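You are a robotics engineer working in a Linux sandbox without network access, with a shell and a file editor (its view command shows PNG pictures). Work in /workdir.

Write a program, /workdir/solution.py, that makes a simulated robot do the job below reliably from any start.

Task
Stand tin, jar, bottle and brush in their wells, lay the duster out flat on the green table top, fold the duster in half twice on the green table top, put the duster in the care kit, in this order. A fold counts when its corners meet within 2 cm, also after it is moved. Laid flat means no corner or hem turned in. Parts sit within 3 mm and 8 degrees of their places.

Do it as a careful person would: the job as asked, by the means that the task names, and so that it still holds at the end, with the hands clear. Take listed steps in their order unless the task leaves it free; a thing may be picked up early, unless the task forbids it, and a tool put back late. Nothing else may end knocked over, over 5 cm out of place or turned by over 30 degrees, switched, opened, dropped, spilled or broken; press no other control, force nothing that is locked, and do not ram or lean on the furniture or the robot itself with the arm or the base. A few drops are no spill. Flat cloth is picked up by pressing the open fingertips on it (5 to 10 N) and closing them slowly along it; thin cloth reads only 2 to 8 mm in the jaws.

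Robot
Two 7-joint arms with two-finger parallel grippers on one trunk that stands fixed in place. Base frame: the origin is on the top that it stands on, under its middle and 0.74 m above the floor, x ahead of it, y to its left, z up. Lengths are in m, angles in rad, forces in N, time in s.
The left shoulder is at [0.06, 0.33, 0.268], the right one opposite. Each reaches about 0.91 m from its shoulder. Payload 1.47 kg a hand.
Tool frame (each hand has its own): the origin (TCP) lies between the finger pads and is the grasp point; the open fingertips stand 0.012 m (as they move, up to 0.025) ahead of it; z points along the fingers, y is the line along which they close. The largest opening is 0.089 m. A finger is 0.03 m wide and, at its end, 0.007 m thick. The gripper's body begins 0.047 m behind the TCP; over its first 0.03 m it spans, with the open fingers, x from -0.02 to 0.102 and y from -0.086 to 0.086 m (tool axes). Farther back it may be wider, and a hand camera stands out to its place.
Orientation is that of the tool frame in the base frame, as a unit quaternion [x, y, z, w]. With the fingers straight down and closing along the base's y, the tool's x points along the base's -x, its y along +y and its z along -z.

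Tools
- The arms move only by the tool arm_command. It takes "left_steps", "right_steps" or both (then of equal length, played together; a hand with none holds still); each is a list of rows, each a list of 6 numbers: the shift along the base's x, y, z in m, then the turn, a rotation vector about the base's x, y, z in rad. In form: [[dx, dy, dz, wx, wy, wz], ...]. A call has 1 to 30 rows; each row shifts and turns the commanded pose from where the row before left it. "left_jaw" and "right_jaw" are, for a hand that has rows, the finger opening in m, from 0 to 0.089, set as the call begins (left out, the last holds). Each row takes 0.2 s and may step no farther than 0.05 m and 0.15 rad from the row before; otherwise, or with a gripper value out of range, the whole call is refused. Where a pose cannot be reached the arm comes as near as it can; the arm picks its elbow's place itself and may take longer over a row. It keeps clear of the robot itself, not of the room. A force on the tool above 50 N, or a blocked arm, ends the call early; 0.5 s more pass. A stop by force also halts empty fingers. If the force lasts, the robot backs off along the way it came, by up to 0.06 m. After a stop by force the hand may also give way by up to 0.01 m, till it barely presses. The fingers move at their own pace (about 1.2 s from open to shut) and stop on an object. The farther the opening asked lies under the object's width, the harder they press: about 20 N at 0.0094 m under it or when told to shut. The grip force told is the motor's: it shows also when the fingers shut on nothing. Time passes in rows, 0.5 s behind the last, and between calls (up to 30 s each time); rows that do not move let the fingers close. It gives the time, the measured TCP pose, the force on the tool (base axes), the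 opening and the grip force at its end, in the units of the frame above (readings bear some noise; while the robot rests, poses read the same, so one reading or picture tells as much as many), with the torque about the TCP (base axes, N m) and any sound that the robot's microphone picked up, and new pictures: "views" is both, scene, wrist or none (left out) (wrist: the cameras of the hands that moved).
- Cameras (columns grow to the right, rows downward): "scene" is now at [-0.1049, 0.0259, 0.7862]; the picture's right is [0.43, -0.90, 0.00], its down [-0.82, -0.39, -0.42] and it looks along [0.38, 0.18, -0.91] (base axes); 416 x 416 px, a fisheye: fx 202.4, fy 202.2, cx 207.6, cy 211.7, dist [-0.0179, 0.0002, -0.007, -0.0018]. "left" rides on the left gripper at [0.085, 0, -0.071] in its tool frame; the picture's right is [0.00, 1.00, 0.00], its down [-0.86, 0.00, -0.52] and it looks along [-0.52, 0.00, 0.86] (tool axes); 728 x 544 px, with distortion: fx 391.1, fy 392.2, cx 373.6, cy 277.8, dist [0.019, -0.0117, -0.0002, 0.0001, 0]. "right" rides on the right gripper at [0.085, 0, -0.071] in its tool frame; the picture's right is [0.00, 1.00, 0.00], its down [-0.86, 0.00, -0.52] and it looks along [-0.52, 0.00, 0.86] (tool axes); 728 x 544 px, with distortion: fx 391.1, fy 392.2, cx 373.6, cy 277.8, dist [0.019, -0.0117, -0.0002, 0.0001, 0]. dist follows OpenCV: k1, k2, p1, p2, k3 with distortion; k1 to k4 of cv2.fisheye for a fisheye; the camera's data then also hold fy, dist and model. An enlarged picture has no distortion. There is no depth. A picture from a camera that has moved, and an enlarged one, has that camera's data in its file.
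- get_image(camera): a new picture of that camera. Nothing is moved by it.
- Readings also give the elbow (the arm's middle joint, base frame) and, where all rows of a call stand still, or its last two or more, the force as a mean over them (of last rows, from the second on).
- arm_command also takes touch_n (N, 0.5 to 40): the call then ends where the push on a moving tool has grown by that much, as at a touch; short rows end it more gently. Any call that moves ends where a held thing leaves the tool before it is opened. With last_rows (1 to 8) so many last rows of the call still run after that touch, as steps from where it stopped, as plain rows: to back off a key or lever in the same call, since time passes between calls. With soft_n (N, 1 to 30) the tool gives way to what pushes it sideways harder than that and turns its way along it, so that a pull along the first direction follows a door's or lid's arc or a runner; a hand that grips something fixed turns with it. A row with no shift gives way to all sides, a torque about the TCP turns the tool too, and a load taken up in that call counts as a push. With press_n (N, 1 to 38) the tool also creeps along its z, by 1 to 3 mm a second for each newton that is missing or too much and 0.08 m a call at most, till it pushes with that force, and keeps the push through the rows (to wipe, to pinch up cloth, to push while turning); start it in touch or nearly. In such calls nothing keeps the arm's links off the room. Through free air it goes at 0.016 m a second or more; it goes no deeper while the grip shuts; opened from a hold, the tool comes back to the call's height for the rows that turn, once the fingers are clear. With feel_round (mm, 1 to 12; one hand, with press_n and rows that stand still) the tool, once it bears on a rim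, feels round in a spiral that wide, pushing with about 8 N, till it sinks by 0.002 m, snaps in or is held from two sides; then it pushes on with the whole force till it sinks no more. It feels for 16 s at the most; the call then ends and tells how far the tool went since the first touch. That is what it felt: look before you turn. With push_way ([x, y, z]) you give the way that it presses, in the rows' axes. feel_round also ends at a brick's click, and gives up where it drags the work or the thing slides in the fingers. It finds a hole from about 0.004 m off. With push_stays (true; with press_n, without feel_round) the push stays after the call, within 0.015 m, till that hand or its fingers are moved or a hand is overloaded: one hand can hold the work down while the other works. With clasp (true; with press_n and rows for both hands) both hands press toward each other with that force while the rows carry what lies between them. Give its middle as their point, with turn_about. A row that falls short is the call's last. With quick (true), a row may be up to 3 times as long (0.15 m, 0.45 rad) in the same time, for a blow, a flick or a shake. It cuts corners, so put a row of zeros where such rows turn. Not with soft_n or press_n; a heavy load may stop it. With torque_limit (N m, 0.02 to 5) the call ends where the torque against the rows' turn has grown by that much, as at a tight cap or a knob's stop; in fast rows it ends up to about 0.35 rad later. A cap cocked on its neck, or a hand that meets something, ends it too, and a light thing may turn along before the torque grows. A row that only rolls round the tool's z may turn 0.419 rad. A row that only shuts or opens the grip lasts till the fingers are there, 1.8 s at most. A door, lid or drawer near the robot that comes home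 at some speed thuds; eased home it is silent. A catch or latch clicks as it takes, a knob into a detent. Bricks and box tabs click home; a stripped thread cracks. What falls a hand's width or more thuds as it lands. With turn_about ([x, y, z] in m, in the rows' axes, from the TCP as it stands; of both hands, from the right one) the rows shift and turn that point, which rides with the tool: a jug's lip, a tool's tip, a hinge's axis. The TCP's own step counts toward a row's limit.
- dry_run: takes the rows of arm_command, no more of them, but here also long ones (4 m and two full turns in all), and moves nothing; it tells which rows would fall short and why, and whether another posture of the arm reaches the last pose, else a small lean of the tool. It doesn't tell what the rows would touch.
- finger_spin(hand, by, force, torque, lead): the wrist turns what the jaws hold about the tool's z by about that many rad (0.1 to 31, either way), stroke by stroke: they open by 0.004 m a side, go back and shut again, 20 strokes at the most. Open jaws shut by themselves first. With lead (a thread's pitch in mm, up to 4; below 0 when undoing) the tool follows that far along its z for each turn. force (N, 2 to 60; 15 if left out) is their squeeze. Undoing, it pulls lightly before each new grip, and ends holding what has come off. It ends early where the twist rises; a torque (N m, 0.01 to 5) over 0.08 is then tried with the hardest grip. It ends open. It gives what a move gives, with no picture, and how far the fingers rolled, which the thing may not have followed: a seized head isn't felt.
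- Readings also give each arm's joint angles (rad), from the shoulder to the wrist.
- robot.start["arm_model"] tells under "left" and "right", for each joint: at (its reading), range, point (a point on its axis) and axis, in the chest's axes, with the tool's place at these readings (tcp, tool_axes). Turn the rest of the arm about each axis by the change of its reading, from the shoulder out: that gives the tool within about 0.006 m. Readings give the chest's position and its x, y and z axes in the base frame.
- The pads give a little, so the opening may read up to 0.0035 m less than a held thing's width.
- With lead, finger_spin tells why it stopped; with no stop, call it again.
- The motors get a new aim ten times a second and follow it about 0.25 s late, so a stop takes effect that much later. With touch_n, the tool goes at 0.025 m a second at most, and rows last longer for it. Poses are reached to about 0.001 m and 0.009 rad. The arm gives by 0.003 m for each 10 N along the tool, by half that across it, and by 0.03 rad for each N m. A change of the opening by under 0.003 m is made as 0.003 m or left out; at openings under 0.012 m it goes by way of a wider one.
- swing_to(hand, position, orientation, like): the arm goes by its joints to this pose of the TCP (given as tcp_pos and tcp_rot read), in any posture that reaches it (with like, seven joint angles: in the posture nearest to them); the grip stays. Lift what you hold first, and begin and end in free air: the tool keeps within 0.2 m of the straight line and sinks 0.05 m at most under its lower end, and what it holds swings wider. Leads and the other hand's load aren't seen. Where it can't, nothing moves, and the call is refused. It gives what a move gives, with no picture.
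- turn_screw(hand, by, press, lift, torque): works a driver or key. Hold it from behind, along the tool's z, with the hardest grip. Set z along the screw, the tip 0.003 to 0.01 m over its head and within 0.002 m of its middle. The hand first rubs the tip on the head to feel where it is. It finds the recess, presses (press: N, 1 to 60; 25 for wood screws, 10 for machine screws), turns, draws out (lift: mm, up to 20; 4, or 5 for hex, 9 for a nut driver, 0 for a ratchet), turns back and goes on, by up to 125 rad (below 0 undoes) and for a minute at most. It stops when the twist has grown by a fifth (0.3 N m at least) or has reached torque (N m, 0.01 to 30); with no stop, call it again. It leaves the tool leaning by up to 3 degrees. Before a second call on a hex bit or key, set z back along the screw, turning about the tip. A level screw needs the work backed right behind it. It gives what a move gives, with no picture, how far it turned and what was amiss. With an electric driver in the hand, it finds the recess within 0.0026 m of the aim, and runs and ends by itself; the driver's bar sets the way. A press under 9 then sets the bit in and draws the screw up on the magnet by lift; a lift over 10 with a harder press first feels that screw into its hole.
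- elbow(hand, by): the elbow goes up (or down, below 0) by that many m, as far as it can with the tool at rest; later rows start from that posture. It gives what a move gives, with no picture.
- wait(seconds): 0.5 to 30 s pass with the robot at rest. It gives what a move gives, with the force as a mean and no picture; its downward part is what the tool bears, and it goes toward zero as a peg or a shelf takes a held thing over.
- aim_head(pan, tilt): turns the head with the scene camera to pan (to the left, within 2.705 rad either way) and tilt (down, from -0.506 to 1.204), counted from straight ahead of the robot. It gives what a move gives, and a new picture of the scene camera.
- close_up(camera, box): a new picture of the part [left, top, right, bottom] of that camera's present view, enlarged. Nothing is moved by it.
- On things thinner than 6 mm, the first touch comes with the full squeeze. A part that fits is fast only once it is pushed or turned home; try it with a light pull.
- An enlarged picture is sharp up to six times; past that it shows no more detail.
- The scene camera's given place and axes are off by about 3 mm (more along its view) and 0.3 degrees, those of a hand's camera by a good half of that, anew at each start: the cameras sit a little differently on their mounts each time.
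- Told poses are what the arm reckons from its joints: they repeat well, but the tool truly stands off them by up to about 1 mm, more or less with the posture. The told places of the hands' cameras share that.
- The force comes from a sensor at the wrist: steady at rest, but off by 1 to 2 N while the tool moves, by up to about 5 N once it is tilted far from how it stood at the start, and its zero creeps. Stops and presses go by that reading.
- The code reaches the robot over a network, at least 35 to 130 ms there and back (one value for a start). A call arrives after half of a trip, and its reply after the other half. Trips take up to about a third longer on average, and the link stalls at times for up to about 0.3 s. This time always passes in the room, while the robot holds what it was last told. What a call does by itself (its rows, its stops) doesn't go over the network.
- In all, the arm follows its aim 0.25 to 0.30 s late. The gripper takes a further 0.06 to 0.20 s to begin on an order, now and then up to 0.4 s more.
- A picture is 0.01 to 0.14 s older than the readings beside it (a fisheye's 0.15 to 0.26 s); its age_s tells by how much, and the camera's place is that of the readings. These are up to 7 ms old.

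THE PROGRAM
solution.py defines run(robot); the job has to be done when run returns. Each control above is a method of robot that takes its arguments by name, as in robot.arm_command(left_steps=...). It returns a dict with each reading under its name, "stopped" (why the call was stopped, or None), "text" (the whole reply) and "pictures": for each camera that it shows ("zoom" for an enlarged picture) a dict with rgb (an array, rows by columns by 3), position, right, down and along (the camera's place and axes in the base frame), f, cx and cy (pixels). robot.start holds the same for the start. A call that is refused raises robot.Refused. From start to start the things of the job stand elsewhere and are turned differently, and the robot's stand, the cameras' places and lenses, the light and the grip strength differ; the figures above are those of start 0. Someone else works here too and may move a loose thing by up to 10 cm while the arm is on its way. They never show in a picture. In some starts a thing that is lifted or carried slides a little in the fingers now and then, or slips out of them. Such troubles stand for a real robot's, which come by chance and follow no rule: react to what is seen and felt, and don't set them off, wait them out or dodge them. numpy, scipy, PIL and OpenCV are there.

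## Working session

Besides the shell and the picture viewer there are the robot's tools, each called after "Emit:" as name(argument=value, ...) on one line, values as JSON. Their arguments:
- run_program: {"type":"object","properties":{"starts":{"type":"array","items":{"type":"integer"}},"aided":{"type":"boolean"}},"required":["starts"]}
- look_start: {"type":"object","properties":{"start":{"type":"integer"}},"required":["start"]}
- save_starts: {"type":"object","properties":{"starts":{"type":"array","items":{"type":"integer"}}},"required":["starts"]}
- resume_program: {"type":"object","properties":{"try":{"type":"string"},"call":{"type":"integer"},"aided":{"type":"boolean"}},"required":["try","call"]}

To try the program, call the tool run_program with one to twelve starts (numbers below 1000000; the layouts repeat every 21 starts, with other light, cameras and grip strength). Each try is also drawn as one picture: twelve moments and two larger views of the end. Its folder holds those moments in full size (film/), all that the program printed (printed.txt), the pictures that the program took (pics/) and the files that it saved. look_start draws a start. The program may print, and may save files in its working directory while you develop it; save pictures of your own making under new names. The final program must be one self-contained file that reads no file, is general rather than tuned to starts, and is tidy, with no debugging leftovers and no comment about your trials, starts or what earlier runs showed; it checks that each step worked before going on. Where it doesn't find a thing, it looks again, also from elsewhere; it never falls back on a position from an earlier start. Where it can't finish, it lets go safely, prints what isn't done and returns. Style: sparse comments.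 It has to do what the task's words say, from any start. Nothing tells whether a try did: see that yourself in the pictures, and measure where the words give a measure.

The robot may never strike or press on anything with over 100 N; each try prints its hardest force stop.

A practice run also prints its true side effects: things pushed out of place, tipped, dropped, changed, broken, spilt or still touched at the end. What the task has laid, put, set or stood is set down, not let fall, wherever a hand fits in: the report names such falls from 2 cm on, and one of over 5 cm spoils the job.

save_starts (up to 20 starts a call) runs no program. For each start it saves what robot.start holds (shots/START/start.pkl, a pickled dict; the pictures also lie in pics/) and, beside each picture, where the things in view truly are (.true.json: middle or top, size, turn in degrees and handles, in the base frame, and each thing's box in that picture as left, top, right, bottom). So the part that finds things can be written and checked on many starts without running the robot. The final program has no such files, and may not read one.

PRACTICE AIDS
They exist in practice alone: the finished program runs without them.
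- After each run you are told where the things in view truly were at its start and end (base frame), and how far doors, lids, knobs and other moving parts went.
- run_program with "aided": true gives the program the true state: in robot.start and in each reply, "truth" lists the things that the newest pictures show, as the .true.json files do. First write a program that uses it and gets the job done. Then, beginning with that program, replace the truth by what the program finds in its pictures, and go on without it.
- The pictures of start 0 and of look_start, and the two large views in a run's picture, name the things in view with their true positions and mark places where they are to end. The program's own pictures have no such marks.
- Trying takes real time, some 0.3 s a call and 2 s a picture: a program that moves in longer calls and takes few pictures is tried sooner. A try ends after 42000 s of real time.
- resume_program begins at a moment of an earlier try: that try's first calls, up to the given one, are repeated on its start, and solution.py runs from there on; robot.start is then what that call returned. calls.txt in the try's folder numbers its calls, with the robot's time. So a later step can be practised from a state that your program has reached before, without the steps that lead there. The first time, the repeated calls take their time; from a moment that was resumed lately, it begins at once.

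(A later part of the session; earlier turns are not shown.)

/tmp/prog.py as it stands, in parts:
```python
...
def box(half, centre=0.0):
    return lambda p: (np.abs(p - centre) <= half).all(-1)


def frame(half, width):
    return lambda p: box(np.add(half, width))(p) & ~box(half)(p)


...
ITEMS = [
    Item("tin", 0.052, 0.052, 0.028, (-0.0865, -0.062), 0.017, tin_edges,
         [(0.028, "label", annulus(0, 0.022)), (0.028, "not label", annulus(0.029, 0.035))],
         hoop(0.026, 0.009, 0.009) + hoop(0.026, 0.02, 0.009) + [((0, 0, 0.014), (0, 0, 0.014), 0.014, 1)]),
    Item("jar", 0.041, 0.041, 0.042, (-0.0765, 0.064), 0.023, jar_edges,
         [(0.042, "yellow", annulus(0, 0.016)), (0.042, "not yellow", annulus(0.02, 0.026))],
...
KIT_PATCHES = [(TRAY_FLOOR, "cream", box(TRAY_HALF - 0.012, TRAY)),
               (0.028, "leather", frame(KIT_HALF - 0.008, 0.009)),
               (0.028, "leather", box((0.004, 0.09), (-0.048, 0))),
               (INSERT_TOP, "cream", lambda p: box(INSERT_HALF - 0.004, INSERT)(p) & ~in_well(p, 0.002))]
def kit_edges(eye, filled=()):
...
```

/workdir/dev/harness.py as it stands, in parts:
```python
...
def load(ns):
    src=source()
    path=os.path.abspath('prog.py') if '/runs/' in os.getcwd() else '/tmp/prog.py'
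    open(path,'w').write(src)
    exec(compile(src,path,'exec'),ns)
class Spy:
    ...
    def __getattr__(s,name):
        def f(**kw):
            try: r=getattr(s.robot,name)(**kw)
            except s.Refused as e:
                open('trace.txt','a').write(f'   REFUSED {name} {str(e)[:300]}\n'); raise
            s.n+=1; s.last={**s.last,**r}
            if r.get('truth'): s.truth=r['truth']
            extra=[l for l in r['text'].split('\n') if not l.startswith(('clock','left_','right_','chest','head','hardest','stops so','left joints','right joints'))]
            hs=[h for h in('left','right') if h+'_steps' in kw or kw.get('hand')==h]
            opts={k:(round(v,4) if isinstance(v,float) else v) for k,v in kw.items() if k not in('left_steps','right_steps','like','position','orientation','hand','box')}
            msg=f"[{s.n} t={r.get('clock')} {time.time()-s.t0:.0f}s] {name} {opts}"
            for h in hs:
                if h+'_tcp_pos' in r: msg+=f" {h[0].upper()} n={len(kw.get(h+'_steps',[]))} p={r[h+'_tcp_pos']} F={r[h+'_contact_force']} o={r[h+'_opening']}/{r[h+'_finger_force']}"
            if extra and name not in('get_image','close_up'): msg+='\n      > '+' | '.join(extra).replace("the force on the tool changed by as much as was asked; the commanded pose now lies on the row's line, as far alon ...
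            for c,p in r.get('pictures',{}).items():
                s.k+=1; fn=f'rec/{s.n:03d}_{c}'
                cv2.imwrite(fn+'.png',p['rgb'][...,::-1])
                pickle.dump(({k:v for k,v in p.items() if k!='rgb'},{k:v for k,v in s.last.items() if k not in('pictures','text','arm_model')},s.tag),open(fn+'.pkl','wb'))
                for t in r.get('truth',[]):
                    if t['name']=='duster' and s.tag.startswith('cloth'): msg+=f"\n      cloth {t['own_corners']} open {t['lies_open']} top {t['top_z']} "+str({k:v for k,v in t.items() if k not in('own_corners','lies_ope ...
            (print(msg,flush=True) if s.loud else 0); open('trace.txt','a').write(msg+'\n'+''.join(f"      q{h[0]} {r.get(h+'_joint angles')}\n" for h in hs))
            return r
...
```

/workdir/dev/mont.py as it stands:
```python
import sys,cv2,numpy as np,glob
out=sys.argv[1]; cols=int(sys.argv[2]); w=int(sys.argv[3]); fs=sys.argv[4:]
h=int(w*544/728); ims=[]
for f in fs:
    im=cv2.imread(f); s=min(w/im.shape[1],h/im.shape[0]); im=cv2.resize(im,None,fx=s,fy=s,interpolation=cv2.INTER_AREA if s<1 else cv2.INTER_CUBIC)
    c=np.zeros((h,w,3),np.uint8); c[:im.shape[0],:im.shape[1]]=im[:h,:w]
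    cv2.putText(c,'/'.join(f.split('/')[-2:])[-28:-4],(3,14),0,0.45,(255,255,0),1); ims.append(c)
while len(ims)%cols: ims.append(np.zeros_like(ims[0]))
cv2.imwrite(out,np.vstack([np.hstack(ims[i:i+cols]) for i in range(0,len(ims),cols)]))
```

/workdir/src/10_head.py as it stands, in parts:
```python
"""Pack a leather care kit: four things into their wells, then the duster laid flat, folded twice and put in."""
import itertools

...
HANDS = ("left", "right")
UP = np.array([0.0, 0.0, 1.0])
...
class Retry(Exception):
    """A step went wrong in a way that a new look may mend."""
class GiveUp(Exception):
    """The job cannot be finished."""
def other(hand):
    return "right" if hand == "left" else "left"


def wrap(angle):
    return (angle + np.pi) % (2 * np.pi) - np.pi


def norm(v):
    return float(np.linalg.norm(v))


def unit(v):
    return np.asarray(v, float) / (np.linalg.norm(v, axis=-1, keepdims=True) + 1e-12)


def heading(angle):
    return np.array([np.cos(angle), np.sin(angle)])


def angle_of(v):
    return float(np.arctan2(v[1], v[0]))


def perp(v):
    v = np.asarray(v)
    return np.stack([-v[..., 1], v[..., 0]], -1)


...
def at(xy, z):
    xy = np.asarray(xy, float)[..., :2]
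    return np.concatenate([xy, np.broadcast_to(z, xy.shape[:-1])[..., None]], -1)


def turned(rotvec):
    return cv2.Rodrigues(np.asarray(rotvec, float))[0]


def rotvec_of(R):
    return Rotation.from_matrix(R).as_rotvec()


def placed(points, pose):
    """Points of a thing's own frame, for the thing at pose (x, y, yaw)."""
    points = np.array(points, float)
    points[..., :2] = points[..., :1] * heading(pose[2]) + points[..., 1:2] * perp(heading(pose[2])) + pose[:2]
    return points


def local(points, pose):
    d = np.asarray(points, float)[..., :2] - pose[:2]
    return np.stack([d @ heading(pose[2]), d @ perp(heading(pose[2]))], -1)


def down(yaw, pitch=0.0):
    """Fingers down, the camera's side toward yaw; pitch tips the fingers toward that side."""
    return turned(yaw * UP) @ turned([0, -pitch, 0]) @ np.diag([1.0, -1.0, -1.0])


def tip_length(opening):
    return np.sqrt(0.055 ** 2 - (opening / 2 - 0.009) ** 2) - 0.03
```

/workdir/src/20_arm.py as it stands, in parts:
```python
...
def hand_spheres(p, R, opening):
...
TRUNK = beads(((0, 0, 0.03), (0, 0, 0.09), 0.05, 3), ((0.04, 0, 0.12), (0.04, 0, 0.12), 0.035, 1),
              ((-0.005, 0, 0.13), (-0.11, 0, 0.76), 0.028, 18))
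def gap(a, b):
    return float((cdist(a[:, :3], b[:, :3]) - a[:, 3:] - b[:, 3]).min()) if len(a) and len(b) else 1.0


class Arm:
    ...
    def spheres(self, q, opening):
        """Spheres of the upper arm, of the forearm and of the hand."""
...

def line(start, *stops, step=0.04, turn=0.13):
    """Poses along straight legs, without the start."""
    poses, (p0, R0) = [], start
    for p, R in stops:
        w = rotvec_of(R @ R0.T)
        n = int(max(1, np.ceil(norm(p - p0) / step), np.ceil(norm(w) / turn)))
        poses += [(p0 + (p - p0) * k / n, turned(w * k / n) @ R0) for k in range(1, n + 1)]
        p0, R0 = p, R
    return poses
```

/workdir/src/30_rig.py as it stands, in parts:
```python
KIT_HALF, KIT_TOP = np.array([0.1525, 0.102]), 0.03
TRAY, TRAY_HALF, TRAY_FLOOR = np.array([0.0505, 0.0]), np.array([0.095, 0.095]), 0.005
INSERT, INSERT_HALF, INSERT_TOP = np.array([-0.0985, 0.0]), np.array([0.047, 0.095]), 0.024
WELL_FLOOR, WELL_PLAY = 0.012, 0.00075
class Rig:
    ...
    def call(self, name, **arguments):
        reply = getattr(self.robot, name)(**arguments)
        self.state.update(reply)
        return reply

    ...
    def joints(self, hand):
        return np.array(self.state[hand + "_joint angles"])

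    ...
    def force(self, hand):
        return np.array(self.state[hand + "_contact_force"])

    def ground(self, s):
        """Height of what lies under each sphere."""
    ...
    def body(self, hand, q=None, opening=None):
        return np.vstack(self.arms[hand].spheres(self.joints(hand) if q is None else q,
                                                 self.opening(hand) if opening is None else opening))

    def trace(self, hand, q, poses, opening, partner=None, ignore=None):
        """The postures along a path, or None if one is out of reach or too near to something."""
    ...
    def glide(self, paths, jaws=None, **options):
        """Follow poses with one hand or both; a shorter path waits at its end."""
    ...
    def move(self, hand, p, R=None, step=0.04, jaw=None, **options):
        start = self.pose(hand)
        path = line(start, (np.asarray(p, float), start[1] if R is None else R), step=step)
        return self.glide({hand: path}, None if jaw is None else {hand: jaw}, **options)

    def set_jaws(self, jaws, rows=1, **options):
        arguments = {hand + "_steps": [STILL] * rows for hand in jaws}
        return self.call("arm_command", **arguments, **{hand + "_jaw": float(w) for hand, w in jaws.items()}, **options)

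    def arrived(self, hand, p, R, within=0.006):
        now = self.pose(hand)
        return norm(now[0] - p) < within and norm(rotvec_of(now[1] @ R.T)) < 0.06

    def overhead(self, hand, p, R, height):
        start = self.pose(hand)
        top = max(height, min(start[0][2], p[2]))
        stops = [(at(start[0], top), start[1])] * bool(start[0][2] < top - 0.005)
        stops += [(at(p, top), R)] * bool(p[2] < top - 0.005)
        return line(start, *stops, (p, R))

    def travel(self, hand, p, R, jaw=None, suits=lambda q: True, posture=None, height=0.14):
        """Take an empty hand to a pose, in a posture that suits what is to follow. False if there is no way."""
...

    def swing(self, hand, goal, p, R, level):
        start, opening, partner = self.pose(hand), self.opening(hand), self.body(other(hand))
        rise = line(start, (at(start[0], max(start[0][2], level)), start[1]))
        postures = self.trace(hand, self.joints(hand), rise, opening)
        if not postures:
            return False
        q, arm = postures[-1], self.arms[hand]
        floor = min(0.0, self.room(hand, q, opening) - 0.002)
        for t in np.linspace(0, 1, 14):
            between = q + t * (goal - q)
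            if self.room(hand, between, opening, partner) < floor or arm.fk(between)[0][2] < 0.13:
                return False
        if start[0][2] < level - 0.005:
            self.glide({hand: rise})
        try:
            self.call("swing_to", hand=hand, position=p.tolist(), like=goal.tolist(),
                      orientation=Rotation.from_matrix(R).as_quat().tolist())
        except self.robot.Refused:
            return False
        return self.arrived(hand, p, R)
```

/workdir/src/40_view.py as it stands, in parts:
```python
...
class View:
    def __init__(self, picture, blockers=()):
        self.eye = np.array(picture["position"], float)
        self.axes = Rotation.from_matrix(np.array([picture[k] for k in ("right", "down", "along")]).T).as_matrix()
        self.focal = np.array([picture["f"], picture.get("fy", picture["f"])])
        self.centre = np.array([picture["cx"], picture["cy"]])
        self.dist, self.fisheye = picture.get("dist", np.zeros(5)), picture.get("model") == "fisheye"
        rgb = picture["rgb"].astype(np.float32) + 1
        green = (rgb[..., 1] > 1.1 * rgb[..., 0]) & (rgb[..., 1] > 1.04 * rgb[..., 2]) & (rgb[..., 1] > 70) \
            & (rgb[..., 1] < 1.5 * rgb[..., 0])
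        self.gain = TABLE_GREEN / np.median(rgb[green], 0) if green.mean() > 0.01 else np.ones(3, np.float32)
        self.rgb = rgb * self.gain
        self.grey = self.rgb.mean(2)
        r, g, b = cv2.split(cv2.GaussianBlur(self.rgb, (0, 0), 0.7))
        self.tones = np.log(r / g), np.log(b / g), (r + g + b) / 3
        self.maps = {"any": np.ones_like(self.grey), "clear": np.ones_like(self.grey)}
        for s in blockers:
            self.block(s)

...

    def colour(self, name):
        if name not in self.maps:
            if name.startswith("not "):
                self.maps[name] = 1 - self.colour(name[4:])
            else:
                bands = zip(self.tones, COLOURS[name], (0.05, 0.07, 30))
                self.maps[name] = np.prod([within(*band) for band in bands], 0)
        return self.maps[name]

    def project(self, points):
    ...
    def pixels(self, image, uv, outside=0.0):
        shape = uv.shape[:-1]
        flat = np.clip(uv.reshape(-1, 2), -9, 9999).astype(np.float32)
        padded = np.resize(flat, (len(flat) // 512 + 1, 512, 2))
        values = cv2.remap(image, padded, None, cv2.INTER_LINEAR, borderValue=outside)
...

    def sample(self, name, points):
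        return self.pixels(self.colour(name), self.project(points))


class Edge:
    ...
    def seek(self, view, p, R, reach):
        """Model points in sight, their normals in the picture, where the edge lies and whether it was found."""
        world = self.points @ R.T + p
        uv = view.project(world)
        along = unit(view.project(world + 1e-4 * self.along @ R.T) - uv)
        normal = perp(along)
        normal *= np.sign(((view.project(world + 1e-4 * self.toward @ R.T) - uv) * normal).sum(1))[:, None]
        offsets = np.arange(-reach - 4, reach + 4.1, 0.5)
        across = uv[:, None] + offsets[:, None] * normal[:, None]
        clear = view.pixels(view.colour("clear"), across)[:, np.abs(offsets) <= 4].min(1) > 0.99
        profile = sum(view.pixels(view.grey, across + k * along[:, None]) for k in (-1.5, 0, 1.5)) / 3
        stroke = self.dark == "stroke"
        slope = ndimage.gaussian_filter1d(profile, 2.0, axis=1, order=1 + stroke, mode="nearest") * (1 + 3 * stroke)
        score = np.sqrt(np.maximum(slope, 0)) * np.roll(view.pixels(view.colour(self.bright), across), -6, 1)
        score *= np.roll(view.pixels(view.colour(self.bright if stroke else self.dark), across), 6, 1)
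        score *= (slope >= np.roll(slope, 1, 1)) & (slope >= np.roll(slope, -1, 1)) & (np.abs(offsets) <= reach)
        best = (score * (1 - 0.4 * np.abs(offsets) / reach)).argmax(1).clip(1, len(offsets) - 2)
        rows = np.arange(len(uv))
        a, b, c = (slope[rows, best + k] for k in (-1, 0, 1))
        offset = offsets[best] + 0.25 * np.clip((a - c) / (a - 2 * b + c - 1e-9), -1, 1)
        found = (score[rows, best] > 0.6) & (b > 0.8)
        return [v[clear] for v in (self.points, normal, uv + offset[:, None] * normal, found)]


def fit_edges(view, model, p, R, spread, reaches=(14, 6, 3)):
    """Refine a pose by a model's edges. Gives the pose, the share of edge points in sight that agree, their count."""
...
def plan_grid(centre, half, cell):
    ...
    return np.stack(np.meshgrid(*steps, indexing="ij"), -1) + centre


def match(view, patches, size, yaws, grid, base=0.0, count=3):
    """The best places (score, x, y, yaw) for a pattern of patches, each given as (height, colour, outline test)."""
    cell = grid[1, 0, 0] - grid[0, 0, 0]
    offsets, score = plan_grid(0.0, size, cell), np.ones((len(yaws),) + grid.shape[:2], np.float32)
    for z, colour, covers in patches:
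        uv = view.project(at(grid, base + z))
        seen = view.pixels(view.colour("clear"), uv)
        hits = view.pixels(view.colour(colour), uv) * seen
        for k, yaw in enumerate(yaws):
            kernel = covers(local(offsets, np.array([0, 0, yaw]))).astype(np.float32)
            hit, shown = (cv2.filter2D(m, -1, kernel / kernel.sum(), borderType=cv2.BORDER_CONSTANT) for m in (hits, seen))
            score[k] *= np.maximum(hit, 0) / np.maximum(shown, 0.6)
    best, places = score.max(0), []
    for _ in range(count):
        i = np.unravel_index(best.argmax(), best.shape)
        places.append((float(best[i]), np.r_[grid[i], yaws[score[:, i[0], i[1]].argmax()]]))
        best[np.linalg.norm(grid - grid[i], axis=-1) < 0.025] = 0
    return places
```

```bash
cd /workdir; python - <<'E'
s=open('src/20_arm.py').read()
a=s.index('def line(')
s=s[:a]+'''def line(start, *stops, step=0.04, turn=0.13, long_way=False):
    """Poses along straight legs, without the start; long_way turns the other way about the vertical."""
    poses, (p0, R0) = [], start
    for p, R in stops:
        yaw = wrap(angle_of(R[:, 1]) - angle_of(R0[:, 1]))
        if long_way and abs(yaw) > 0.5:
            yaw -= 2 * np.pi * np.sign(yaw)
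        rest = rotvec_of(turned(-yaw * UP) @ R @ R0.T)
        n = int(max(1, np.ceil(norm(p - p0) / step), np.ceil((np.hypot(yaw, norm(rest)) + abs(rest[2])) / turn)))
        poses += [(p0 + (p - p0) * t, turned(yaw * t * UP) @ turned(rest * t) @ R0) for t in np.arange(1, n + 1) / n]
        p0, R0 = p, R
    return poses


'''
open('src/20_arm.py','w').write(s)
s=open('src/30_rig.py').read()
a=s.index('    def overhead('); b=s.index('    def swing(')
s=s[:a]+'''    def travel(self, hand, p, R, jaw=None, suits=lambda q: True, height=0.14):
        """Take an empty hand to a pose, in a posture that suits what is to follow. False if there is no way."""
        p, arm = np.asarray(p, float), self.arms[hand]
        if self.go_straight(hand, p, R, jaw, suits, height) or self.go_by_joints(hand, p, R, jaw, suits):
            return True
        for bearing in (arm.bearing(self.pose(hand)[0]), arm.bearing(p), -0.2 * arm.side):
            hub = at(arm.shoulder[:2] + 0.36 * heading(bearing), 0.25), down(bearing)
            if self.go_straight(hand, *hub) or self.go_by_joints(hand, *hub):
                if self.go_straight(hand, p, R, jaw, suits, height) or self.go_by_joints(hand, p, R, jaw, suits):
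                    return True
        return False

    def go_straight(self, hand, p, R, jaw=None, suits=lambda q: True, height=0.14):
        start, opening = self.pose(hand), max(self.opening(hand), jaw or 0.0)
        near = norm(start[0][:2] - p[:2]) < 0.03 and norm(rotvec_of(R @ start[1].T)) < 0.4
        for level, long_way in itertools.product((0.0,) * near + (height, height + 0.08), (False, True)):
            top = max(level, min(start[0][2], p[2]))
            stops = [(at(start[0], top), start[1])] * bool(start[0][2] < top - 0.005)
            stops += [(at(p, top), R)] * bool(p[2] < top - 0.005)
            path = line(start, *stops, (p, R), long_way=long_way)
            postures = self.trace(hand, self.joints(hand), path, opening)
            if postures and self.room(hand, postures[-1], jaw or opening) >= 0 and suits(postures[-1]):
                self.glide({hand: path}, None if jaw is None else {hand: jaw})
                return self.arrived(hand, p, R) and suits(self.joints(hand))
        return False

    def go_by_joints(self, hand, p, R, jaw=None, suits=lambda q: True):
        opening = jaw or self.opening(hand)
        for level in (0.17, 0.24, 0.32):
            top = (at(p, max(p[2], level)), R)
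            descent = line(top, (p, R))
            for q in self.postures(hand, *top, opening):
                postures = self.trace(hand, q, descent, opening)
                if postures and suits(postures[-1]) and self.swing(hand, q, *top, level):
                    if self.trace(hand, self.joints(hand), descent, opening):
                        self.move(hand, p, R, jaw=jaw)
                        return self.arrived(hand, p, R) and suits(self.joints(hand))
        return False

'''+s[b:]
open('src/30_rig.py','w').write(s)
s=open('src/40_view.py').read()
a=s.index('        self.maps = {"any"'); b=s.index('    def colour(')
s=s[:a]+'''        self.maps, self.clear = {}, np.ones_like(self.grey)

    def behind(self, spheres):
        """The same view, with what these spheres hide left out."""
        view, turns = copy.copy(self), np.linspace(0, 2 * np.pi, 12, endpoint=False)[:, None]
        view.clear = self.clear.copy()
        for sphere in spheres:
            way = sphere[:3] - self.eye
            if norm(way) > 1.2 * sphere[3] and way @ self.axes[:, 2] > 0.3 * norm(way):
                a = unit(np.cross(way, self.axes[:, 0] + 0.01))
                rim = sphere[:3] + 1.1 * sphere[3] * (np.cos(turns) * a + np.sin(turns) * np.cross(unit(way), a))
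                cv2.fillConvexPoly(view.clear, self.project(rim).clip(-3000, 3000).round().astype(np.int32), 0.0)
        return view

'''+s[b:]
s=s.replace('def __init__(self, picture, blockers=()):','def __init__(self, picture):').replace('view.colour("clear")','view.clear')
s=s.replace('''        return self.pixels(self.colour(name), self.project(points))
''','''        """How far the points have this colour, and how far they are in sight."""
        uv = self.project(points)
        seen = self.pixels(self.clear, uv)
        return self.pixels(self.colour(name), uv) * seen, seen
''')
s=s.replace('''        uv = view.project(at(grid, base + z))
        seen = view.pixels(view.clear, uv)
        hits = view.pixels(view.colour(colour), uv) * seen
''','''        hits, seen = view.sample(colour, at(grid, base + z))
''')
open('src/40_view.py','w').write(s)
s=open('src/10_head.py').read()
s=s.replace('import itertools','import copy\nimport itertools')
s=s.replace('''def tip_length''','''def upright(xy, yaw=0.0, z=0.0):
    return at(xy, z), turned(yaw * UP)


def lean(R):
    return float(np.arccos(np.clip(abs(R[2, 2]), 0, 1)))


def compose(a, b):
    return a[0] + a[1] @ b[0], a[1] @ b[1]


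def inverse(a):
    return -a[1].T @ a[0], a[1].T


def tip_length''')
open('src/10_head.py','w').write(s)
E
cat > src/50_lookout.py <<'E'
# ---------------------------------------------------------------- finding things

PARKED = {"left": ([0.36, 0.24, 0.33], down(0.0, 0.35)), "right": ([0.36, -0.3, 0.33], down(0.0, 0.35))}
OUTLOOKS = [("right", [0.33, -0.2, 0.42], down(0.0, 0.05)), ("right", [0.33, -0.2, 0.36], down(0.0, 0.6)),
            ("right", [0.27, -0.06, 0.33], down(0.6, 0.1)), ("right", [0.3, -0.36, 0.3], down(-0.2, -0.1)),
            ("left", [0.36, 0.2, 0.38], down(0.0, 0.1)), ("right", [0.45, -0.2, 0.3], down(1.2, 0.3)),
            ("right", [0.4, -0.25, 0.3], down(-1.2, 0.3))]


class Lookout(Rig):
    def __init__(self, robot):
        super().__init__(robot)
        self.poses, self.filled = {}, set()
        self.cloth = np.zeros((0, 2))

    def view(self, picture):
        return View(picture).behind(np.vstack([self.body(hand) for hand in HANDS] + [TRUNK]))

    def look(self, hand):
        return self.view(self.call("get_image", camera=hand)["pictures"][hand])

    def measure_table(self):
        view, grid = self.view(self.state["pictures"]["scene"]), plan_grid([0.3, 0.0], 0.8, 0.005)
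        for pan in (0.0, 0.5, -0.5, None):
            green = ndimage.binary_opening(view.sample("table", at(grid, 0.0))[0] > 0.5, iterations=3)
            labels = ndimage.label(ndimage.binary_dilation(green, iterations=10))[0] * green
            points = grid[labels == np.bincount(labels[green], minlength=1).argmax()] if green.any() else []
            if len(points) > 4000:
                self.table = np.percentile(points, [0.1, 99.9], axis=0).T.ravel()
                return
            if pan is not None:
                view = self.view(self.call("aim_head", pan=pan, tilt=1.15)["pictures"]["scene"])
        raise GiveUp("the green table top is not in sight")

    def table_grid(self, cell):
        x0, x1, y0, y1 = self.table
        return plan_grid([(x0 + x1) / 2, (y0 + y1) / 2], [(x1 - x0) / 2 + 0.02, (y1 - y0) / 2 + 0.02], cell)

    def park(self, hand):
        return self.arrived(hand, *PARKED[hand], 0.02) or self.travel(hand, *PARKED[hand])

    def outlook(self, hand, p, R):
        parked = self.park(other(hand))
        if not self.travel(hand, p, R) or not parked:
            self.park(other(hand))
            self.travel(hand, p, R)
        return self.look(hand)

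    def fit_kit(self, view, search=True):
        """The kit's pose as this view has it, or None; the known pose follows."""
        view = view.behind([s for spheres in self.things.values() for s in spheres])

        def guesses():
            if self.kit is not None:
                yield self.kit
            if search:
                for _, place in match(view, KIT_PATCHES, 0.19, np.arange(90) * np.pi / 45, self.table_grid(0.004)):
                    yield place

        for guess in guesses():
            p, R, share, count = fit_edges(view, lambda eye: kit_edges(eye, self.filled), *upright(guess, guess[2]),
                                           [0.01, 0.01, 0.004, 0.004, 0.004, 0.1])
            if share > 0.55 and count > 60:
                self.kit = np.r_[p[:2], angle_of(R[:, 0])]
                for item in (item for item in ITEMS if item.name in self.filled):
                    self.note(item, upright(placed(item.well, self.kit), self.kit[2], WELL_FLOOR))
                return p, R
        return None

    def note(self, item, pose):
        self.poses[item.name], self.things[item.name] = pose, item.spheres(*pose)

    def forget(self, item):
        self.poses.pop(item.name, None)
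        self.things.pop(item.name, None)

    def find(self, view, item, grid):
        """Where the item stands upright in this view, on the table or in the kit; None if it is not seen."""
        best, pose = 0.0, None
        for score, place in match(view, item.patches, 0.06, item.yaws, grid, count=4):
            if score < 0.2:
                break
            base = 0.0
            if self.kit is not None and box(KIT_HALF)(local(place[:2], self.kit)):
                base = WELL_FLOOR if box(INSERT_HALF, INSERT)(local(place[:2], self.kit)) else TRAY_FLOOR
            ray = at(place, item.height) - view.eye
            guess = upright(place[:2] + ray[:2] * base / ray[2], place[2], base)
            p, R, share, count = fit_edges(view, item.edges, *guess, [0.005, 0.005, 0.003, 0.005, 0.005, 0.1], (8, 5, 3))
            if share > 0.45 and count >= 20 and share * score > best:
                best, pose = share * score, upright(p, angle_of(R[:, 0]), base)
        return pose

    def survey(self, wanted):
        """Look over the table till the kit and the wanted items are found."""
        missing = {item.name for item in wanted} | {"kit"}
        for number, outlook in enumerate(OUTLOOKS):
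            view = self.outlook(*outlook)
            if "kit" in missing and self.fit_kit(view):
                missing.remove("kit")
            for item in ITEMS:
                if item.name not in self.filled and (number == 0 or item.name in missing):
                    pose = self.find(view, item, self.table_grid(0.002))
                    if pose:
                        self.note(item, pose)
                        missing.discard(item.name)
            if number == 0:
                grid = self.table_grid(0.01)
                self.cloth = grid[ndimage.binary_opening(view.sample("orange", at(grid, 0.015))[0] > 0.5, iterations=2)]
            if not missing:
                break
        return missing


E
cat > src/60_items.py <<'E'
# ---------------------------------------------------------------- standing the items in their wells

def grasp_pose(item, pose, yaw, pitch):
    R = down(yaw, pitch)
    tip = pose[0] + max(item.tip - 0.004 * abs(pitch), 0.016) * UP
    return tip - tip_length(item.width) * R[:, 2], R


def hover_over(item, grasp):
    return grasp[0] + max(0.075, item.height + 0.005) * UP, grasp[1]


def grasps(rig, item, hand, pitch):
    """Ways (yaw, opening) to take the item at this pitch, the roomiest first."""
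    pose, found = rig.poses[item.name], []
    bearing = rig.arms[hand].bearing(pose[0])
    yaws = bearing + np.arange(-7, 8) * 0.3 if item.round else angle_of(pose[1][:, 0]) + np.array([0, np.pi])
    for yaw, spare in itertools.product(yaws, (0.022, 0.012)):
        grasp = grasp_pose(item, pose, yaw, pitch)
        for q in rig.postures(hand, *grasp, item.width + spare, ignore=item.name):
            if rig.trace(hand, q, line(grasp, hover_over(item, grasp)), item.width + spare, ignore=item.name):
                room = min(rig.room(hand, q, item.width + spare + 0.01, ignore=item.name), 0.004)
                found.append((room + 0.5 * spare - 0.001 * abs(wrap(yaw - bearing)), yaw, item.width + spare))
                break
    return [way[1:] for way in sorted(found, reverse=True)]


def take(rig, item, hand, yaw, pitch, jaw):
    """Close the fingers on the item; gives its pose in the tool's frame."""
    def reachable(q):
        return rig.trace(hand, q, line(hover, grasp), jaw, ignore=item.name) is not None

    grasp = grasp_pose(item, rig.poses[item.name], yaw, pitch)
    hover = hover_over(item, grasp)
    if not rig.travel(hand, *hover, jaw, reachable):
        return None
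    before, view = rig.poses[item.name], rig.look(hand)
    pose = rig.find(view, item, plan_grid(before[0][:2], 0.15, 0.002))
    if pose is None:
        raise Retry(f"the {item.name} is not where it was")
    turn = 0.0 if item.round else wrap(2 * (angle_of(pose[1][:, 0]) - yaw)) / 2
    if norm(pose[0] - before[0]) > 0.015 or abs(turn) > 0.2:
        raise Retry(f"the {item.name} has moved")
    rig.note(item, pose)
    grasp = grasp_pose(item, pose, yaw + turn, pitch)
    over = grasp[0] + (item.height - item.tip + 0.02) * UP
    rig.move(hand, over, grasp[1])
    stopped = rig.move(hand, *grasp, step=0.005, touch_n=5)["stopped"]
    p, R, share, _ = fit_edges(rig.look(hand), item.edges, *pose, [0.004, 0.004, 0.004, 0.005, 0.005, 0.05])
    if stopped or share < 0.45 or abs((p - rig.pose(hand)[0]) @ grasp[1][:, 1]) > 0.007:
        rig.move(hand, *hover, step=0.02)
        raise Retry(f"the {item.name} is not between the fingers")
    rig.set_jaws({hand: item.width - 0.01})
    if not holds(rig, item, hand):
        let_go(rig, item, hand, 0.02)
        raise Retry(f"the {item.name} is not gripped squarely")
    p, R, share, _ = fit_edges(rig.look(hand), item.edges, p, R, [0.004, 0.004, 0.004, 0.005, 0.005, 0.05])
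    rig.forget(item)
    return compose(inverse(rig.pose(hand)), (p, R)), pose[0][2] - p[2]


def holds(rig, item, hand):
    return -0.004 < rig.opening(hand) - item.width < 0.002 and rig.state[hand + "_finger_force"] > 5


def let_go(rig, item, hand, spare):
    rig.set_jaws({hand: min(0.089, max(item.width, rig.opening(hand)) + spare)})
    p = rig.pose(hand)[0]
    rig.move(hand, p + (item.height - item.tip + 0.004) * UP, step=0.008)
    rig.move(hand, at(p, max(0.135, p[2] + 0.07)))


def carry_path(rig, item, hand, grip, goal, q=None, start=None):
    """A low way for the held item to a tool pose where it stands; the way ends above that pose."""
    start, q = (rig.pose(hand), rig.joints(hand)) if start is None else (start, q)
    foot, goal_foot = compose(start, grip)[0], compose(goal, grip)[0]
    others = np.vstack([s for name, s in rig.things.items() if name != item.name] + [TRUNK])
    others = np.vstack([others, np.c_[at(rig.cloth, 0.03), np.full(len(rig.cloth), 0.02)]])
    ahead = at(goal[0] - start[0], 0.0)
    aside, opening = np.cross(UP, unit(ahead)), item.width + 0.004
    bends = [(0.5, 0.0)] + [(t, s * d) for d in (0.05, 0.1, 0.15) for t in (0.5, 0.85, 0.15, 1.15) for s in (-1, 1)]
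    for height, long_way, (t, shift) in itertools.product((0.006, 0.038, 0.048, 0.064, 0.108), (False, True), bends):
        rise, end = start[0] + max(height - foot[2], 0) * UP, goal[0] + (height - goal_foot[2]) * UP
        level = line((rise, start[1]), (end, goal[1]), step=0.02, turn=0.1, long_way=long_way)
        level = line((rise, start[1]), (end, goal[1]), step=(norm(ahead) + 1e-3) / (len(level) + 14 * abs(shift) / 0.15),
                     turn=0.1, long_way=long_way)
        s = np.arange(1, len(level) + 1) / len(level)
        bend = (shift * aside + (t - 0.5) * ahead * (shift != 0)) * (4 * s * (1 - s))[:, None]
        level = [(p + b, R) for (p, R), b in zip(level, bend)]
        loads = [item.spheres(*compose(pose, grip)) for pose in level]
        if all(gap(load, others) > 0.005 and rig.ground(load + [0, 0, 0, 0.01]).max() < height - 0.003 for load in loads):
            path = line(start, (rise, start[1]), step=0.012) + level
            postures = rig.trace(hand, q, path, opening, ignore=item.name)
            if postures and rig.trace(hand, postures[-1], line(level[-1], goal, step=0.02), opening, ignore=item.name):
                return path
    return None


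def well_poses(rig, item, grip, hand):
    """Tool poses that stand the held item in its well, the roomiest first."""
    found, well = [], placed(item.well, rig.kit)
    tool = inverse(grip)
    for quarter in range(0, 4, 1 if item.round else 2):
        yaw = rig.kit[2] + quarter * np.pi / 2
        if item.round:
            yaw -= angle_of(perp(tool[1][:2, 1]))
        goal = compose(upright(well, yaw, WELL_FLOOR), tool)
        for q in rig.postures(hand, *goal, item.width + 0.004, ignore=item.name):
            fingers = hand_spheres(*goal, item.width + 0.004)
            room = min([gap(fingers, s) for name, s in rig.things.items() if name != item.name] + [0.012])
            across = abs(goal[1][:2, 1] @ heading(rig.kit[2]))
            turn = abs(wrap(angle_of(goal[1][:, 0]) - rig.arms[hand].bearing(well)))
            found.append((room + 0.01 * across * (item.name == "tin") - 0.001 * turn, goal))
            break
    return [goal for _, goal in sorted(found, key=lambda entry: -entry[0])]


def free_poses(rig, item, grip, hand):
    """Tool poses that stand the held item on a free spot where the right hand can take it from above."""
    spots, here = rig.table_grid(0.02).reshape(-1, 2), compose(rig.pose(hand), grip)
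    x0, x1, y0, y1 = rig.table
    taken = np.vstack([s[:, :2] for s in rig.things.values()] + [rig.cloth, TRUNK[:4, :2]])
    room = np.minimum(cdist(spots, taken).min(1), (np.abs(local(spots, rig.kit)) - KIT_HALF).max(1) + 0.01)
    reach = np.linalg.norm(spots - rig.arms["right"].shoulder[:2], axis=1)
    usable = (room > 0.045) & (reach > 0.25) & (reach < 0.5) & (spots[:, 0] > 0.13) & (spots[:, 0] < x1 - 0.05) \
        & (spots[:, 1] > y0 + 0.05)
    cost = np.linalg.norm(spots - here[0][:2], axis=1) - 6 * np.minimum(room, 0.08)
    arm, tool = rig.arms[hand], inverse(grip)
    for spot in spots[usable][np.argsort(cost[usable])][:12]:
        for offset in (0.0, 0.6, -0.6, 1.2, -1.2, 1.8, -1.8):
            goal = compose(upright(spot, arm.bearing(spot) + offset - angle_of(-perp(-tool[1][:2, 1]))), tool)
            if next(rig.postures(hand, *goal, item.width + 0.016), None) is not None:
                yield goal


def carry(rig, item, hand, grip, goals):
    for goal in goals:
        path = carry_path(rig, item, hand, grip, goal)
        if path:
            rig.glide({hand: path})
            if not holds(rig, item, hand):
                rig.move(hand, at(rig.pose(hand)[0], 0.15), step=0.02)
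                raise Retry(f"the {item.name} slipped from the fingers")
            return rig.arrived(hand, *path[-1])
    return False


def set_down(rig, item, hand):
    p = rig.pose(hand)[0]
    rig.move(hand, at(p, tip_length(item.width) + 0.004), step=0.003, touch_n=3)
    let_go(rig, item, hand, 0.014)


def sight(rig, item, hand, grip):
    """From one picture, the kit's pose and the held item's pose in the tool's frame."""
    view, expected = rig.look(hand), compose(rig.pose(hand), grip)
    p, R, share, _ = fit_edges(view, item.edges, *expected, [0.001, 0.001, 0.001, 0.005, 0.005, 0.005], (5, 3, 3))
    if share < 0.7:
        tool = rig.pose(hand)
        fits = [fit_edges(view, item.edges, tool[0] + turned(tilt * tool[1][:, 1]) @ (expected[0] - tool[0]) - drop * UP,
                          turned(tilt * tool[1][:, 1]) @ expected[1], [0.005, 0.005, 0.005, 0.1, 0.1, 0.02], (20, 10, 5, 3))
                for tilt in (0.0, 0.2, -0.2) for drop in (0.0, 0.008)]
        p, R, share, _ = max(fits + [(p, R, share, 0)], key=lambda fit: fit[2])
    rig.things[item.name] = item.spheres(p, R)
    kit = rig.fit_kit(view)
    rig.forget(item)
    return kit, compose(inverse(rig.pose(hand)), (p, R)) if share > 0.4 else grip


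def insert(rig, item, hand, grip):
    """Line the held item up with its well by sight and lower it in. False if the kit is not under the hand."""
    for attempt, nudge in enumerate([np.zeros(2)] * 2 + [0.0007 * heading(a) for a in (0, 3.1, 1.6, 4.7)]):
        for height in (0.036, 0.029, 0.0275):
            kit, grip = sight(rig, item, hand, grip)
            if not holds(rig, item, hand):
                raise Retry(f"the {item.name} slipped from the fingers")
            if kit is None:
                return False
            foot, R = compose(inverse(kit), compose(rig.pose(hand), grip))
            print(item.name, 'err', ((foot - at(item.well, 0)) * 1000).round(2), 'lean', round(lean(R), 4), rig.pose(hand)[0])
            if norm(foot[:2] - item.well) > 0.012:
                return False
            yaw = angle_of(R[:, 0]) if item.round else np.pi * round(angle_of(R[:, 0]) / np.pi)
            aim = compose(compose(kit, upright(item.well + nudge, yaw, height)), inverse(grip))
            rig.move(hand, *aim, step=0.004)
        kit, grip = sight(rig, item, hand, grip)
        foot, R = compose(inverse(kit), compose(rig.pose(hand), grip))
        print(item.name, 'err', ((foot - at(item.well, 0)) * 1000).round(2), 'lean', round(lean(R), 4), rig.pose(hand)[0])
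        start = rig.pose(hand)[0]
        rig.move(hand, start - (foot[2] - WELL_FLOOR + 0.004) * UP, step=0.002, touch_n=4)
        depth = foot[2] - (start[2] - rig.pose(hand)[0][2])
        print('depth', depth, rig.pose(hand)[0], rig.force(hand))
        if depth < WELL_FLOOR + 0.002:
            return True
        rig.move(hand, start + 0.008 * UP, step=0.004)
    raise Retry(f"the {item.name} does not go into its well")


def seated(rig, item, hand):
    view = rig.look(hand)
    rig.filled.add(item.name)
    rig.note(item, upright(placed(item.well, rig.kit), rig.kit[2], WELL_FLOOR))
    kit = rig.fit_kit(view)
    if kit:
        p, R, share, _ = fit_edges(view, item.edges, *compose(kit, upright(item.well, 0.0, WELL_FLOOR)),
                                   [0.003, 0.003, 0.002, 0.05, 0.05, 0.05], (8, 5, 3))
        foot, R = compose(inverse(kit), (p, R))
        print('seated', ((foot - at(item.well, WELL_FLOOR)) * 1000).round(2), round(lean(R), 3), round(share, 2))
        if share > 0.4 and norm(foot - at(item.well, WELL_FLOOR)) < 0.003 and lean(R) < 0.08:
            return True
    rig.filled.remove(item.name)
    return False


def pick(rig, item):
    for hand, pitches in (("right", (0.0, -0.15, -0.3, -0.45, -0.6, 0.2)), ("left", (0.0, 0.25, -0.25, 0.5))):
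        if hand == "left":
            rig.park("right")
        for pitch in pitches:
            for yaw, jaw in grasps(rig, item, hand, pitch)[:3]:
                taken = take(rig, item, hand, yaw, pitch, jaw)
                if taken:
                    print('took', item.name, hand, round(yaw, 2), pitch, round(jaw, 3))
                    return hand, pitch, taken
    raise Retry(f"no way to take the {item.name}")


def stand_once(rig, item):
    if rig.survey([item]):
        raise Retry(f"the {item.name} or the kit is not in sight")
    hand, pitch, (grip, bias) = pick(rig, item)
    true_grip = compose(inverse(rig.pose(hand)), (compose(rig.pose(hand), grip)[0] + bias * UP, compose(rig.pose(hand), grip)[1]))
    if hand == "right" and abs(pitch) < 0.25:
        for _ in range(3):
            if not carry(rig, item, hand, true_grip, well_poses(rig, item, true_grip, hand)):
                break
            if insert(rig, item, hand, grip):
                let_go(rig, item, hand, 0.004)
                return seated(rig, item, hand)
    carry(rig, item, hand, true_grip, free_poses(rig, item, true_grip, hand))
    set_down(rig, item, hand)
    return False


def stand(rig, item):
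    for _ in range(8):
        try:
            if stand_once(rig, item):
                return
        except Retry as trouble:
            print(trouble)
    raise GiveUp(f"the {item.name} is not in its well")


E
cat > solution.py <<'E'
import sys; sys.path.insert(0,'/workdir/dev')
import harness; harness.load(globals())
def run(robot):
    robot=harness.Spy(robot); g=Lookout(robot)
    g.measure_table(); print(g.table)
    for item in ITEMS:
        robot.tag=item.name; stand(g,item)
    g.outlook(*OUTLOOKS[0])
E
python - <<'E'
import sys,pickle,glob,json; sys.path.insert(0,'/workdir/dev')
import harness; harness.load(globals())
class R: pass
for s in list(range(24))+[42,43]:
    r=R(); r.start=pickle.load(open(f'shots/{s}/start.pkl','rb')); g=Lookout(r); g.measure_table()
    t=[t for t in json.load(open(f'shots/{s}/pics/000_scene.true.json'))['things'] if 'green' in t['name']][0]['top']
    print(s,((g.table-[t[0]-.34,t[0]+.34,t[1]-.4625,t[1]+.4625])*1000).round(),end=' ')
E
```

```text
0 [-10.  -0. 100.   5.] 1 [-10.  10.   1.  11.] 2 [ 0. 15. -5. 10.] 3 [-5.  5.  1.  5.] 4 [-5.  5.  1. -2.] 5 [ -5.   5. 286.   1.] 6 [-5. 15.  1. 10.] 7 [ -5.   5. 296.   5.] 8 [ -5.  10. 361.   6.] 9 [ 0. 15. -5. 10.] 10 [ -5.  10. 115.  13.] 11 [170.  10.   1.  10.] 12 [190.  10.  -5.   5.] 13 [-10.   5.   0.   5.] 14 [ -5.  10. 190.  10.] 15 [ -5.  15. 276.   6.] 16 [-5.  5.  1.  5.] 17 [ 5. 25.  1. 11.] 18 [-15.  -0.   6.   5.] 19 [-5. 10.  1. 11.] 20 [-5. 10.  1. 10.] 21 [ 0. 14.  1.  5.] 22 [-10.   5. 340.  11.] 23 [-10.  15.   6.  20.] 42 [ -5.  10. 100.   1.] 43 [ 0. 15. -5.  1.] 
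```

```bash
cd /workdir; python - <<'E'
s=open('src/50_lookout.py').read()
a=s.index('    def measure_table('); b=s.index('    def table_grid(')
s=s[:a]+'''    def extend_table(self, view):
        grid = plan_grid([0.3, 0.0], 0.8, 0.005)
        self.green = self.green | ndimage.binary_opening(view.sample("table", at(grid, 0.0))[0] > 0.7, iterations=3)
        labels = ndimage.label(ndimage.binary_dilation(self.green, iterations=10))[0] * self.green
        points = grid[self.green & (labels == np.bincount(labels[self.green], minlength=1).argmax())]
        if len(points) > 4000:
            self.table = np.percentile(points, [0.3, 99.7], axis=0).T.ravel()

    def find_table(self):
        self.extend_table(self.view(self.state["pictures"]["scene"]))
        for pan in (0.0, 0.7, -0.7):
            if self.table is None:
                self.extend_table(self.view(self.call("aim_head", pan=pan, tilt=1.15)["pictures"]["scene"]))
        if self.table is None:
            raise GiveUp("the green table top is not in sight")

'''+s[b:]
s=s.replace("self.cloth = np.zeros((0, 2))","self.cloth, self.green = np.zeros((0, 2)), False")
s=s.replace('''            view = self.outlook(*outlook)
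''','''            view = self.outlook(*outlook)
            self.extend_table(view)
''')
open('src/50_lookout.py','w').write(s)
E
sed -i 's/measure_table/find_table/' solution.py
```

```text
(no output)
```

Emit:
run_program(starts=[0], aided=true)

```text
start 0: the program crashed; ended at 122 s after 96 calls; force stops 0; side effects: care bottle is still touched; picture: runs/009_start0/film.png
truly, at the start (base frame, m): care kit middle [0.475, -0.272, 0.015], turned 90.0 degrees; horsehair brush middle [0.245, -0.115, 0.018], turned 24.0 degrees; balm tin middle [0.222, 0.001, 0.014], turned -157.0 degrees; wax jar middle [0.261, -0.302, 0.021], turned -78.0 degrees; lotion bottle middle [0.315, -0.152, 0.042], turned -2.0 degrees; duster middle [0.33, 0.166, 0.022], its own corners [[0.363, 0.05, 0.003], [0.333, 0.152, 0.001], [0.224, 0.227, 0.001], [0.368, 0.131, 0.039]], 19% lying open; green table top top [0.25, 0.012, 0.0], turned 0.0 degrees; care kit top [0.475, -0.221, 0.005], turned 90.0 degrees
truly, at the end (base frame, m): care kit middle [0.474, -0.272, 0.015], turned 90.0 degrees; horsehair brush middle [0.245, -0.115, 0.018], turned 24.0 degrees; balm tin middle [0.536, -0.359, 0.026], turned 139.0 degrees; wax jar middle [0.411, -0.348, 0.033], turned -85.0 degrees; lotion bottle middle [0.408, -0.394, 0.07], turned -154.0 degrees; duster middle [0.33, 0.166, 0.022], its own corners [[0.363, 0.05, 0.003], [0.333, 0.152, 0.001], [0.224, 0.227, 0.001], [0.368, 0.131, 0.039]], 19% lying open; green table top top [0.25, 0.012, 0.0], turned 0.0 degrees; care kit top [0.474, -0.221, 0.005], turned 90.0 degrees
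[-0.1    0.59  -0.33   0.475]
took tin right 1.12 0.0 0.074
tin err [-1.7   0.69 38.06] lean 0.0032 [ 0.5354 -0.3594  0.0776]
tin err [ 0.15  0.27 35.68] lean 0.0037 [ 0.5361 -0.3574  0.0753]
tin err [ 0.95 -0.55 28.92] lean 0.0051 [ 0.5366 -0.3569  0.0685]
tin err [-0.61  0.05 28.04] lean 0.0041 [ 0.5362 -0.3583  0.0676]
depth 0.012035415094029007 [ 0.5364 -0.3583  0.0516] [-0.4  0.1  0.9]
seated [-0.6  -0.08  0.15] 0.001 1.0
took jar right 0.13 -0.15 0.063
jar err [-1.84 -0.67 37.27] lean 0.0018 [ 0.4136 -0.3495  0.0835]
jar err [ 0.58  0.6  36.02] lean 0.0051 [ 0.412  -0.347   0.0824]
jar err [-0.08 -0.07 28.84] lean 0.0066 [ 0.4131 -0.3481  0.0752]
jar err [-0.24  0.49 27.28] lean 0.0089 [ 0.4129 -0.3476  0.0737]
depth 0.011481195307890088 [ 0.4131 -0.3478  0.0579] [ 0.1 -0.3  0.9]
seated [-0.03 -0.32 -0.15] 0.003 1.0
took bottle right 0.61 0.0 0.056
bottle err [-2.14  1.25 36.74] lean 0.0029 [ 0.4074 -0.3961  0.0945]
bottle err [-0.25 -0.02 36.48] lean 0.0029 [ 0.4087 -0.3944  0.0943]
bottle err [-0.34 -0.33 28.31] lean 0.0045 [ 0.409  -0.3944  0.0864]
bottle err [-0.13 -0.1  28.  ] lean 0.005 [ 0.409  -0.3946  0.0862]
depth 0.010604744249993445 [ 0.4085 -0.394   0.0688] [0.2 0.2 0.2]
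took bottle right -1.09 0.0 0.056
bottle err [-3.02 -0.42 37.23] lean 0.0075 [ 0.4087 -0.3962  0.0957]
bottle err [-0.22 -0.17 36.55] lean 0.0035 [ 0.4087 -0.394   0.0951]
bottle err [ 0.25  0.36 28.6 ] lean 0.0039 [ 0.4083 -0.3935  0.087 ]
Traceback (most recent call last):
  File "solution.py", line 7, in run
    robot.tag=item.name; stand(g,item)
                         ~~~~~^^^^^^^^
  File "/workdir/runs/009_start0/prog.py", line 1052, in stand
    if stand_once(rig, item):
       ~~~~~~~~~~^^^^^^^^^^^
  File "/workdir/runs/009_start0/prog.py", line 1041, in stand_once
    if insert(rig, item, hand, grip):
       ~~~~~~^^^^^^^^^^^^^^^^^^^^^^^
  File "/workdir/runs/009_start0/prog.py", line 991, in insert
    foot, R = compose(inverse(kit), compose(rig.pose(hand), grip))
                      ~~~~~~~^^^^^
  File "/workdir/runs/009_start0/prog.py", line 101, in inverse
    return -a[1].T @ a[0], a[1].T
            ~^^^
TypeError: 'NoneType' object is not subscriptable
```

```bash
cd /workdir; wc -l src/*; grep -v '^      q' runs/009_start0/trace.txt | sed -n '4,22p' | cut -c1-220; ls runs/009_start0/rec/*.png | tail -14 | xargs -n1 basename | tr '\n' ' '; cd runs/009_start0/rec; python /workdir/dev/mont.py /workdir/viz/m.png 3 480 $(ls *.png | tail -11 | sed -n '1,3p;9,11p')
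```

```text
  107 src/10_head.py
  112 src/20_arm.py
  172 src/30_rig.py
  170 src/40_view.py
  126 src/45_models.py
  117 src/50_lookout.py
  254 src/60_items.py
 1058 total
[4 t=None 8s] get_image {'camera': 'right'}
[5 t=15.9 14s] arm_command {'right_jaw': 0.074} R n=11 p=[0.22, -0.0002, 0.1135] F=[0.0, 0.0, 0.2] o=0.0739/0.0
[6 t=None 15s] get_image {'camera': 'right'}
[7 t=17.1 16s] arm_command {} R n=2 p=[0.2228, -0.0006, 0.0702] F=[0.0, -0.1, 0.2] o=0.0739/0.0
[8 t=19.0 17s] arm_command {'touch_n': 5} R n=7 p=[0.2214, 0.0001, 0.0392] F=[0.0, 0.2, 0.1] o=0.0739/0.1
[9 t=None 18s] get_image {'camera': 'right'}
[10 t=20.5 19s] arm_command {'right_jaw': 0.042} R n=1 p=[0.2216, 0.0003, 0.0395] F=[0.2, 0.0, 0.6] o=0.0517/17.4
[11 t=None 20s] get_image {'camera': 'right'}
[12 t=27.5 28s] arm_command {} R n=30 p=[0.5169, -0.3093, 0.0777] F=[-0.2, 0.1, -0.4] o=0.0517/17.7
[13 t=28.6 29s] arm_command {} R n=3 p=[0.5354, -0.3594, 0.0776] F=[-0.1, 0.2, -0.4] o=0.0517/17.3
[14 t=None 30s] get_image {'camera': 'right'}
[15 t=29.6 31s] arm_command {} R n=1 p=[0.5361, -0.3574, 0.0753] F=[-0.1, 0.1, -0.6] o=0.0517/17.6
[16 t=None 32s] get_image {'camera': 'right'}
[17 t=30.7 33s] arm_command {} R n=2 p=[0.5366, -0.3569, 0.0685] F=[-0.2, 0.2, -0.6] o=0.0517/17.6
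[18 t=None 33s] get_image {'camera': 'right'}
[19 t=31.6 34s] arm_command {} R n=1 p=[0.5362, -0.3583, 0.0676] F=[0.0, 0.2, -0.5] o=0.0517/17.2
[20 t=None 35s] get_image {'camera': 'right'}
[21 t=34.6 38s] arm_command {'touch_n': 4} R n=11 p=[0.5364, -0.3583, 0.0516] F=[-0.4, 0.1, 0.9] o=0.0517/17.9
      > stopped in row 11 (right hand): touch
065_right.png 068_right.png 070_right.png 072_right.png 074_right.png 079_right.png 081_right.png 083_right.png 086_right.png 088_right.png 090_right.png 092_right.png 094_right.png 096_right.png 
```

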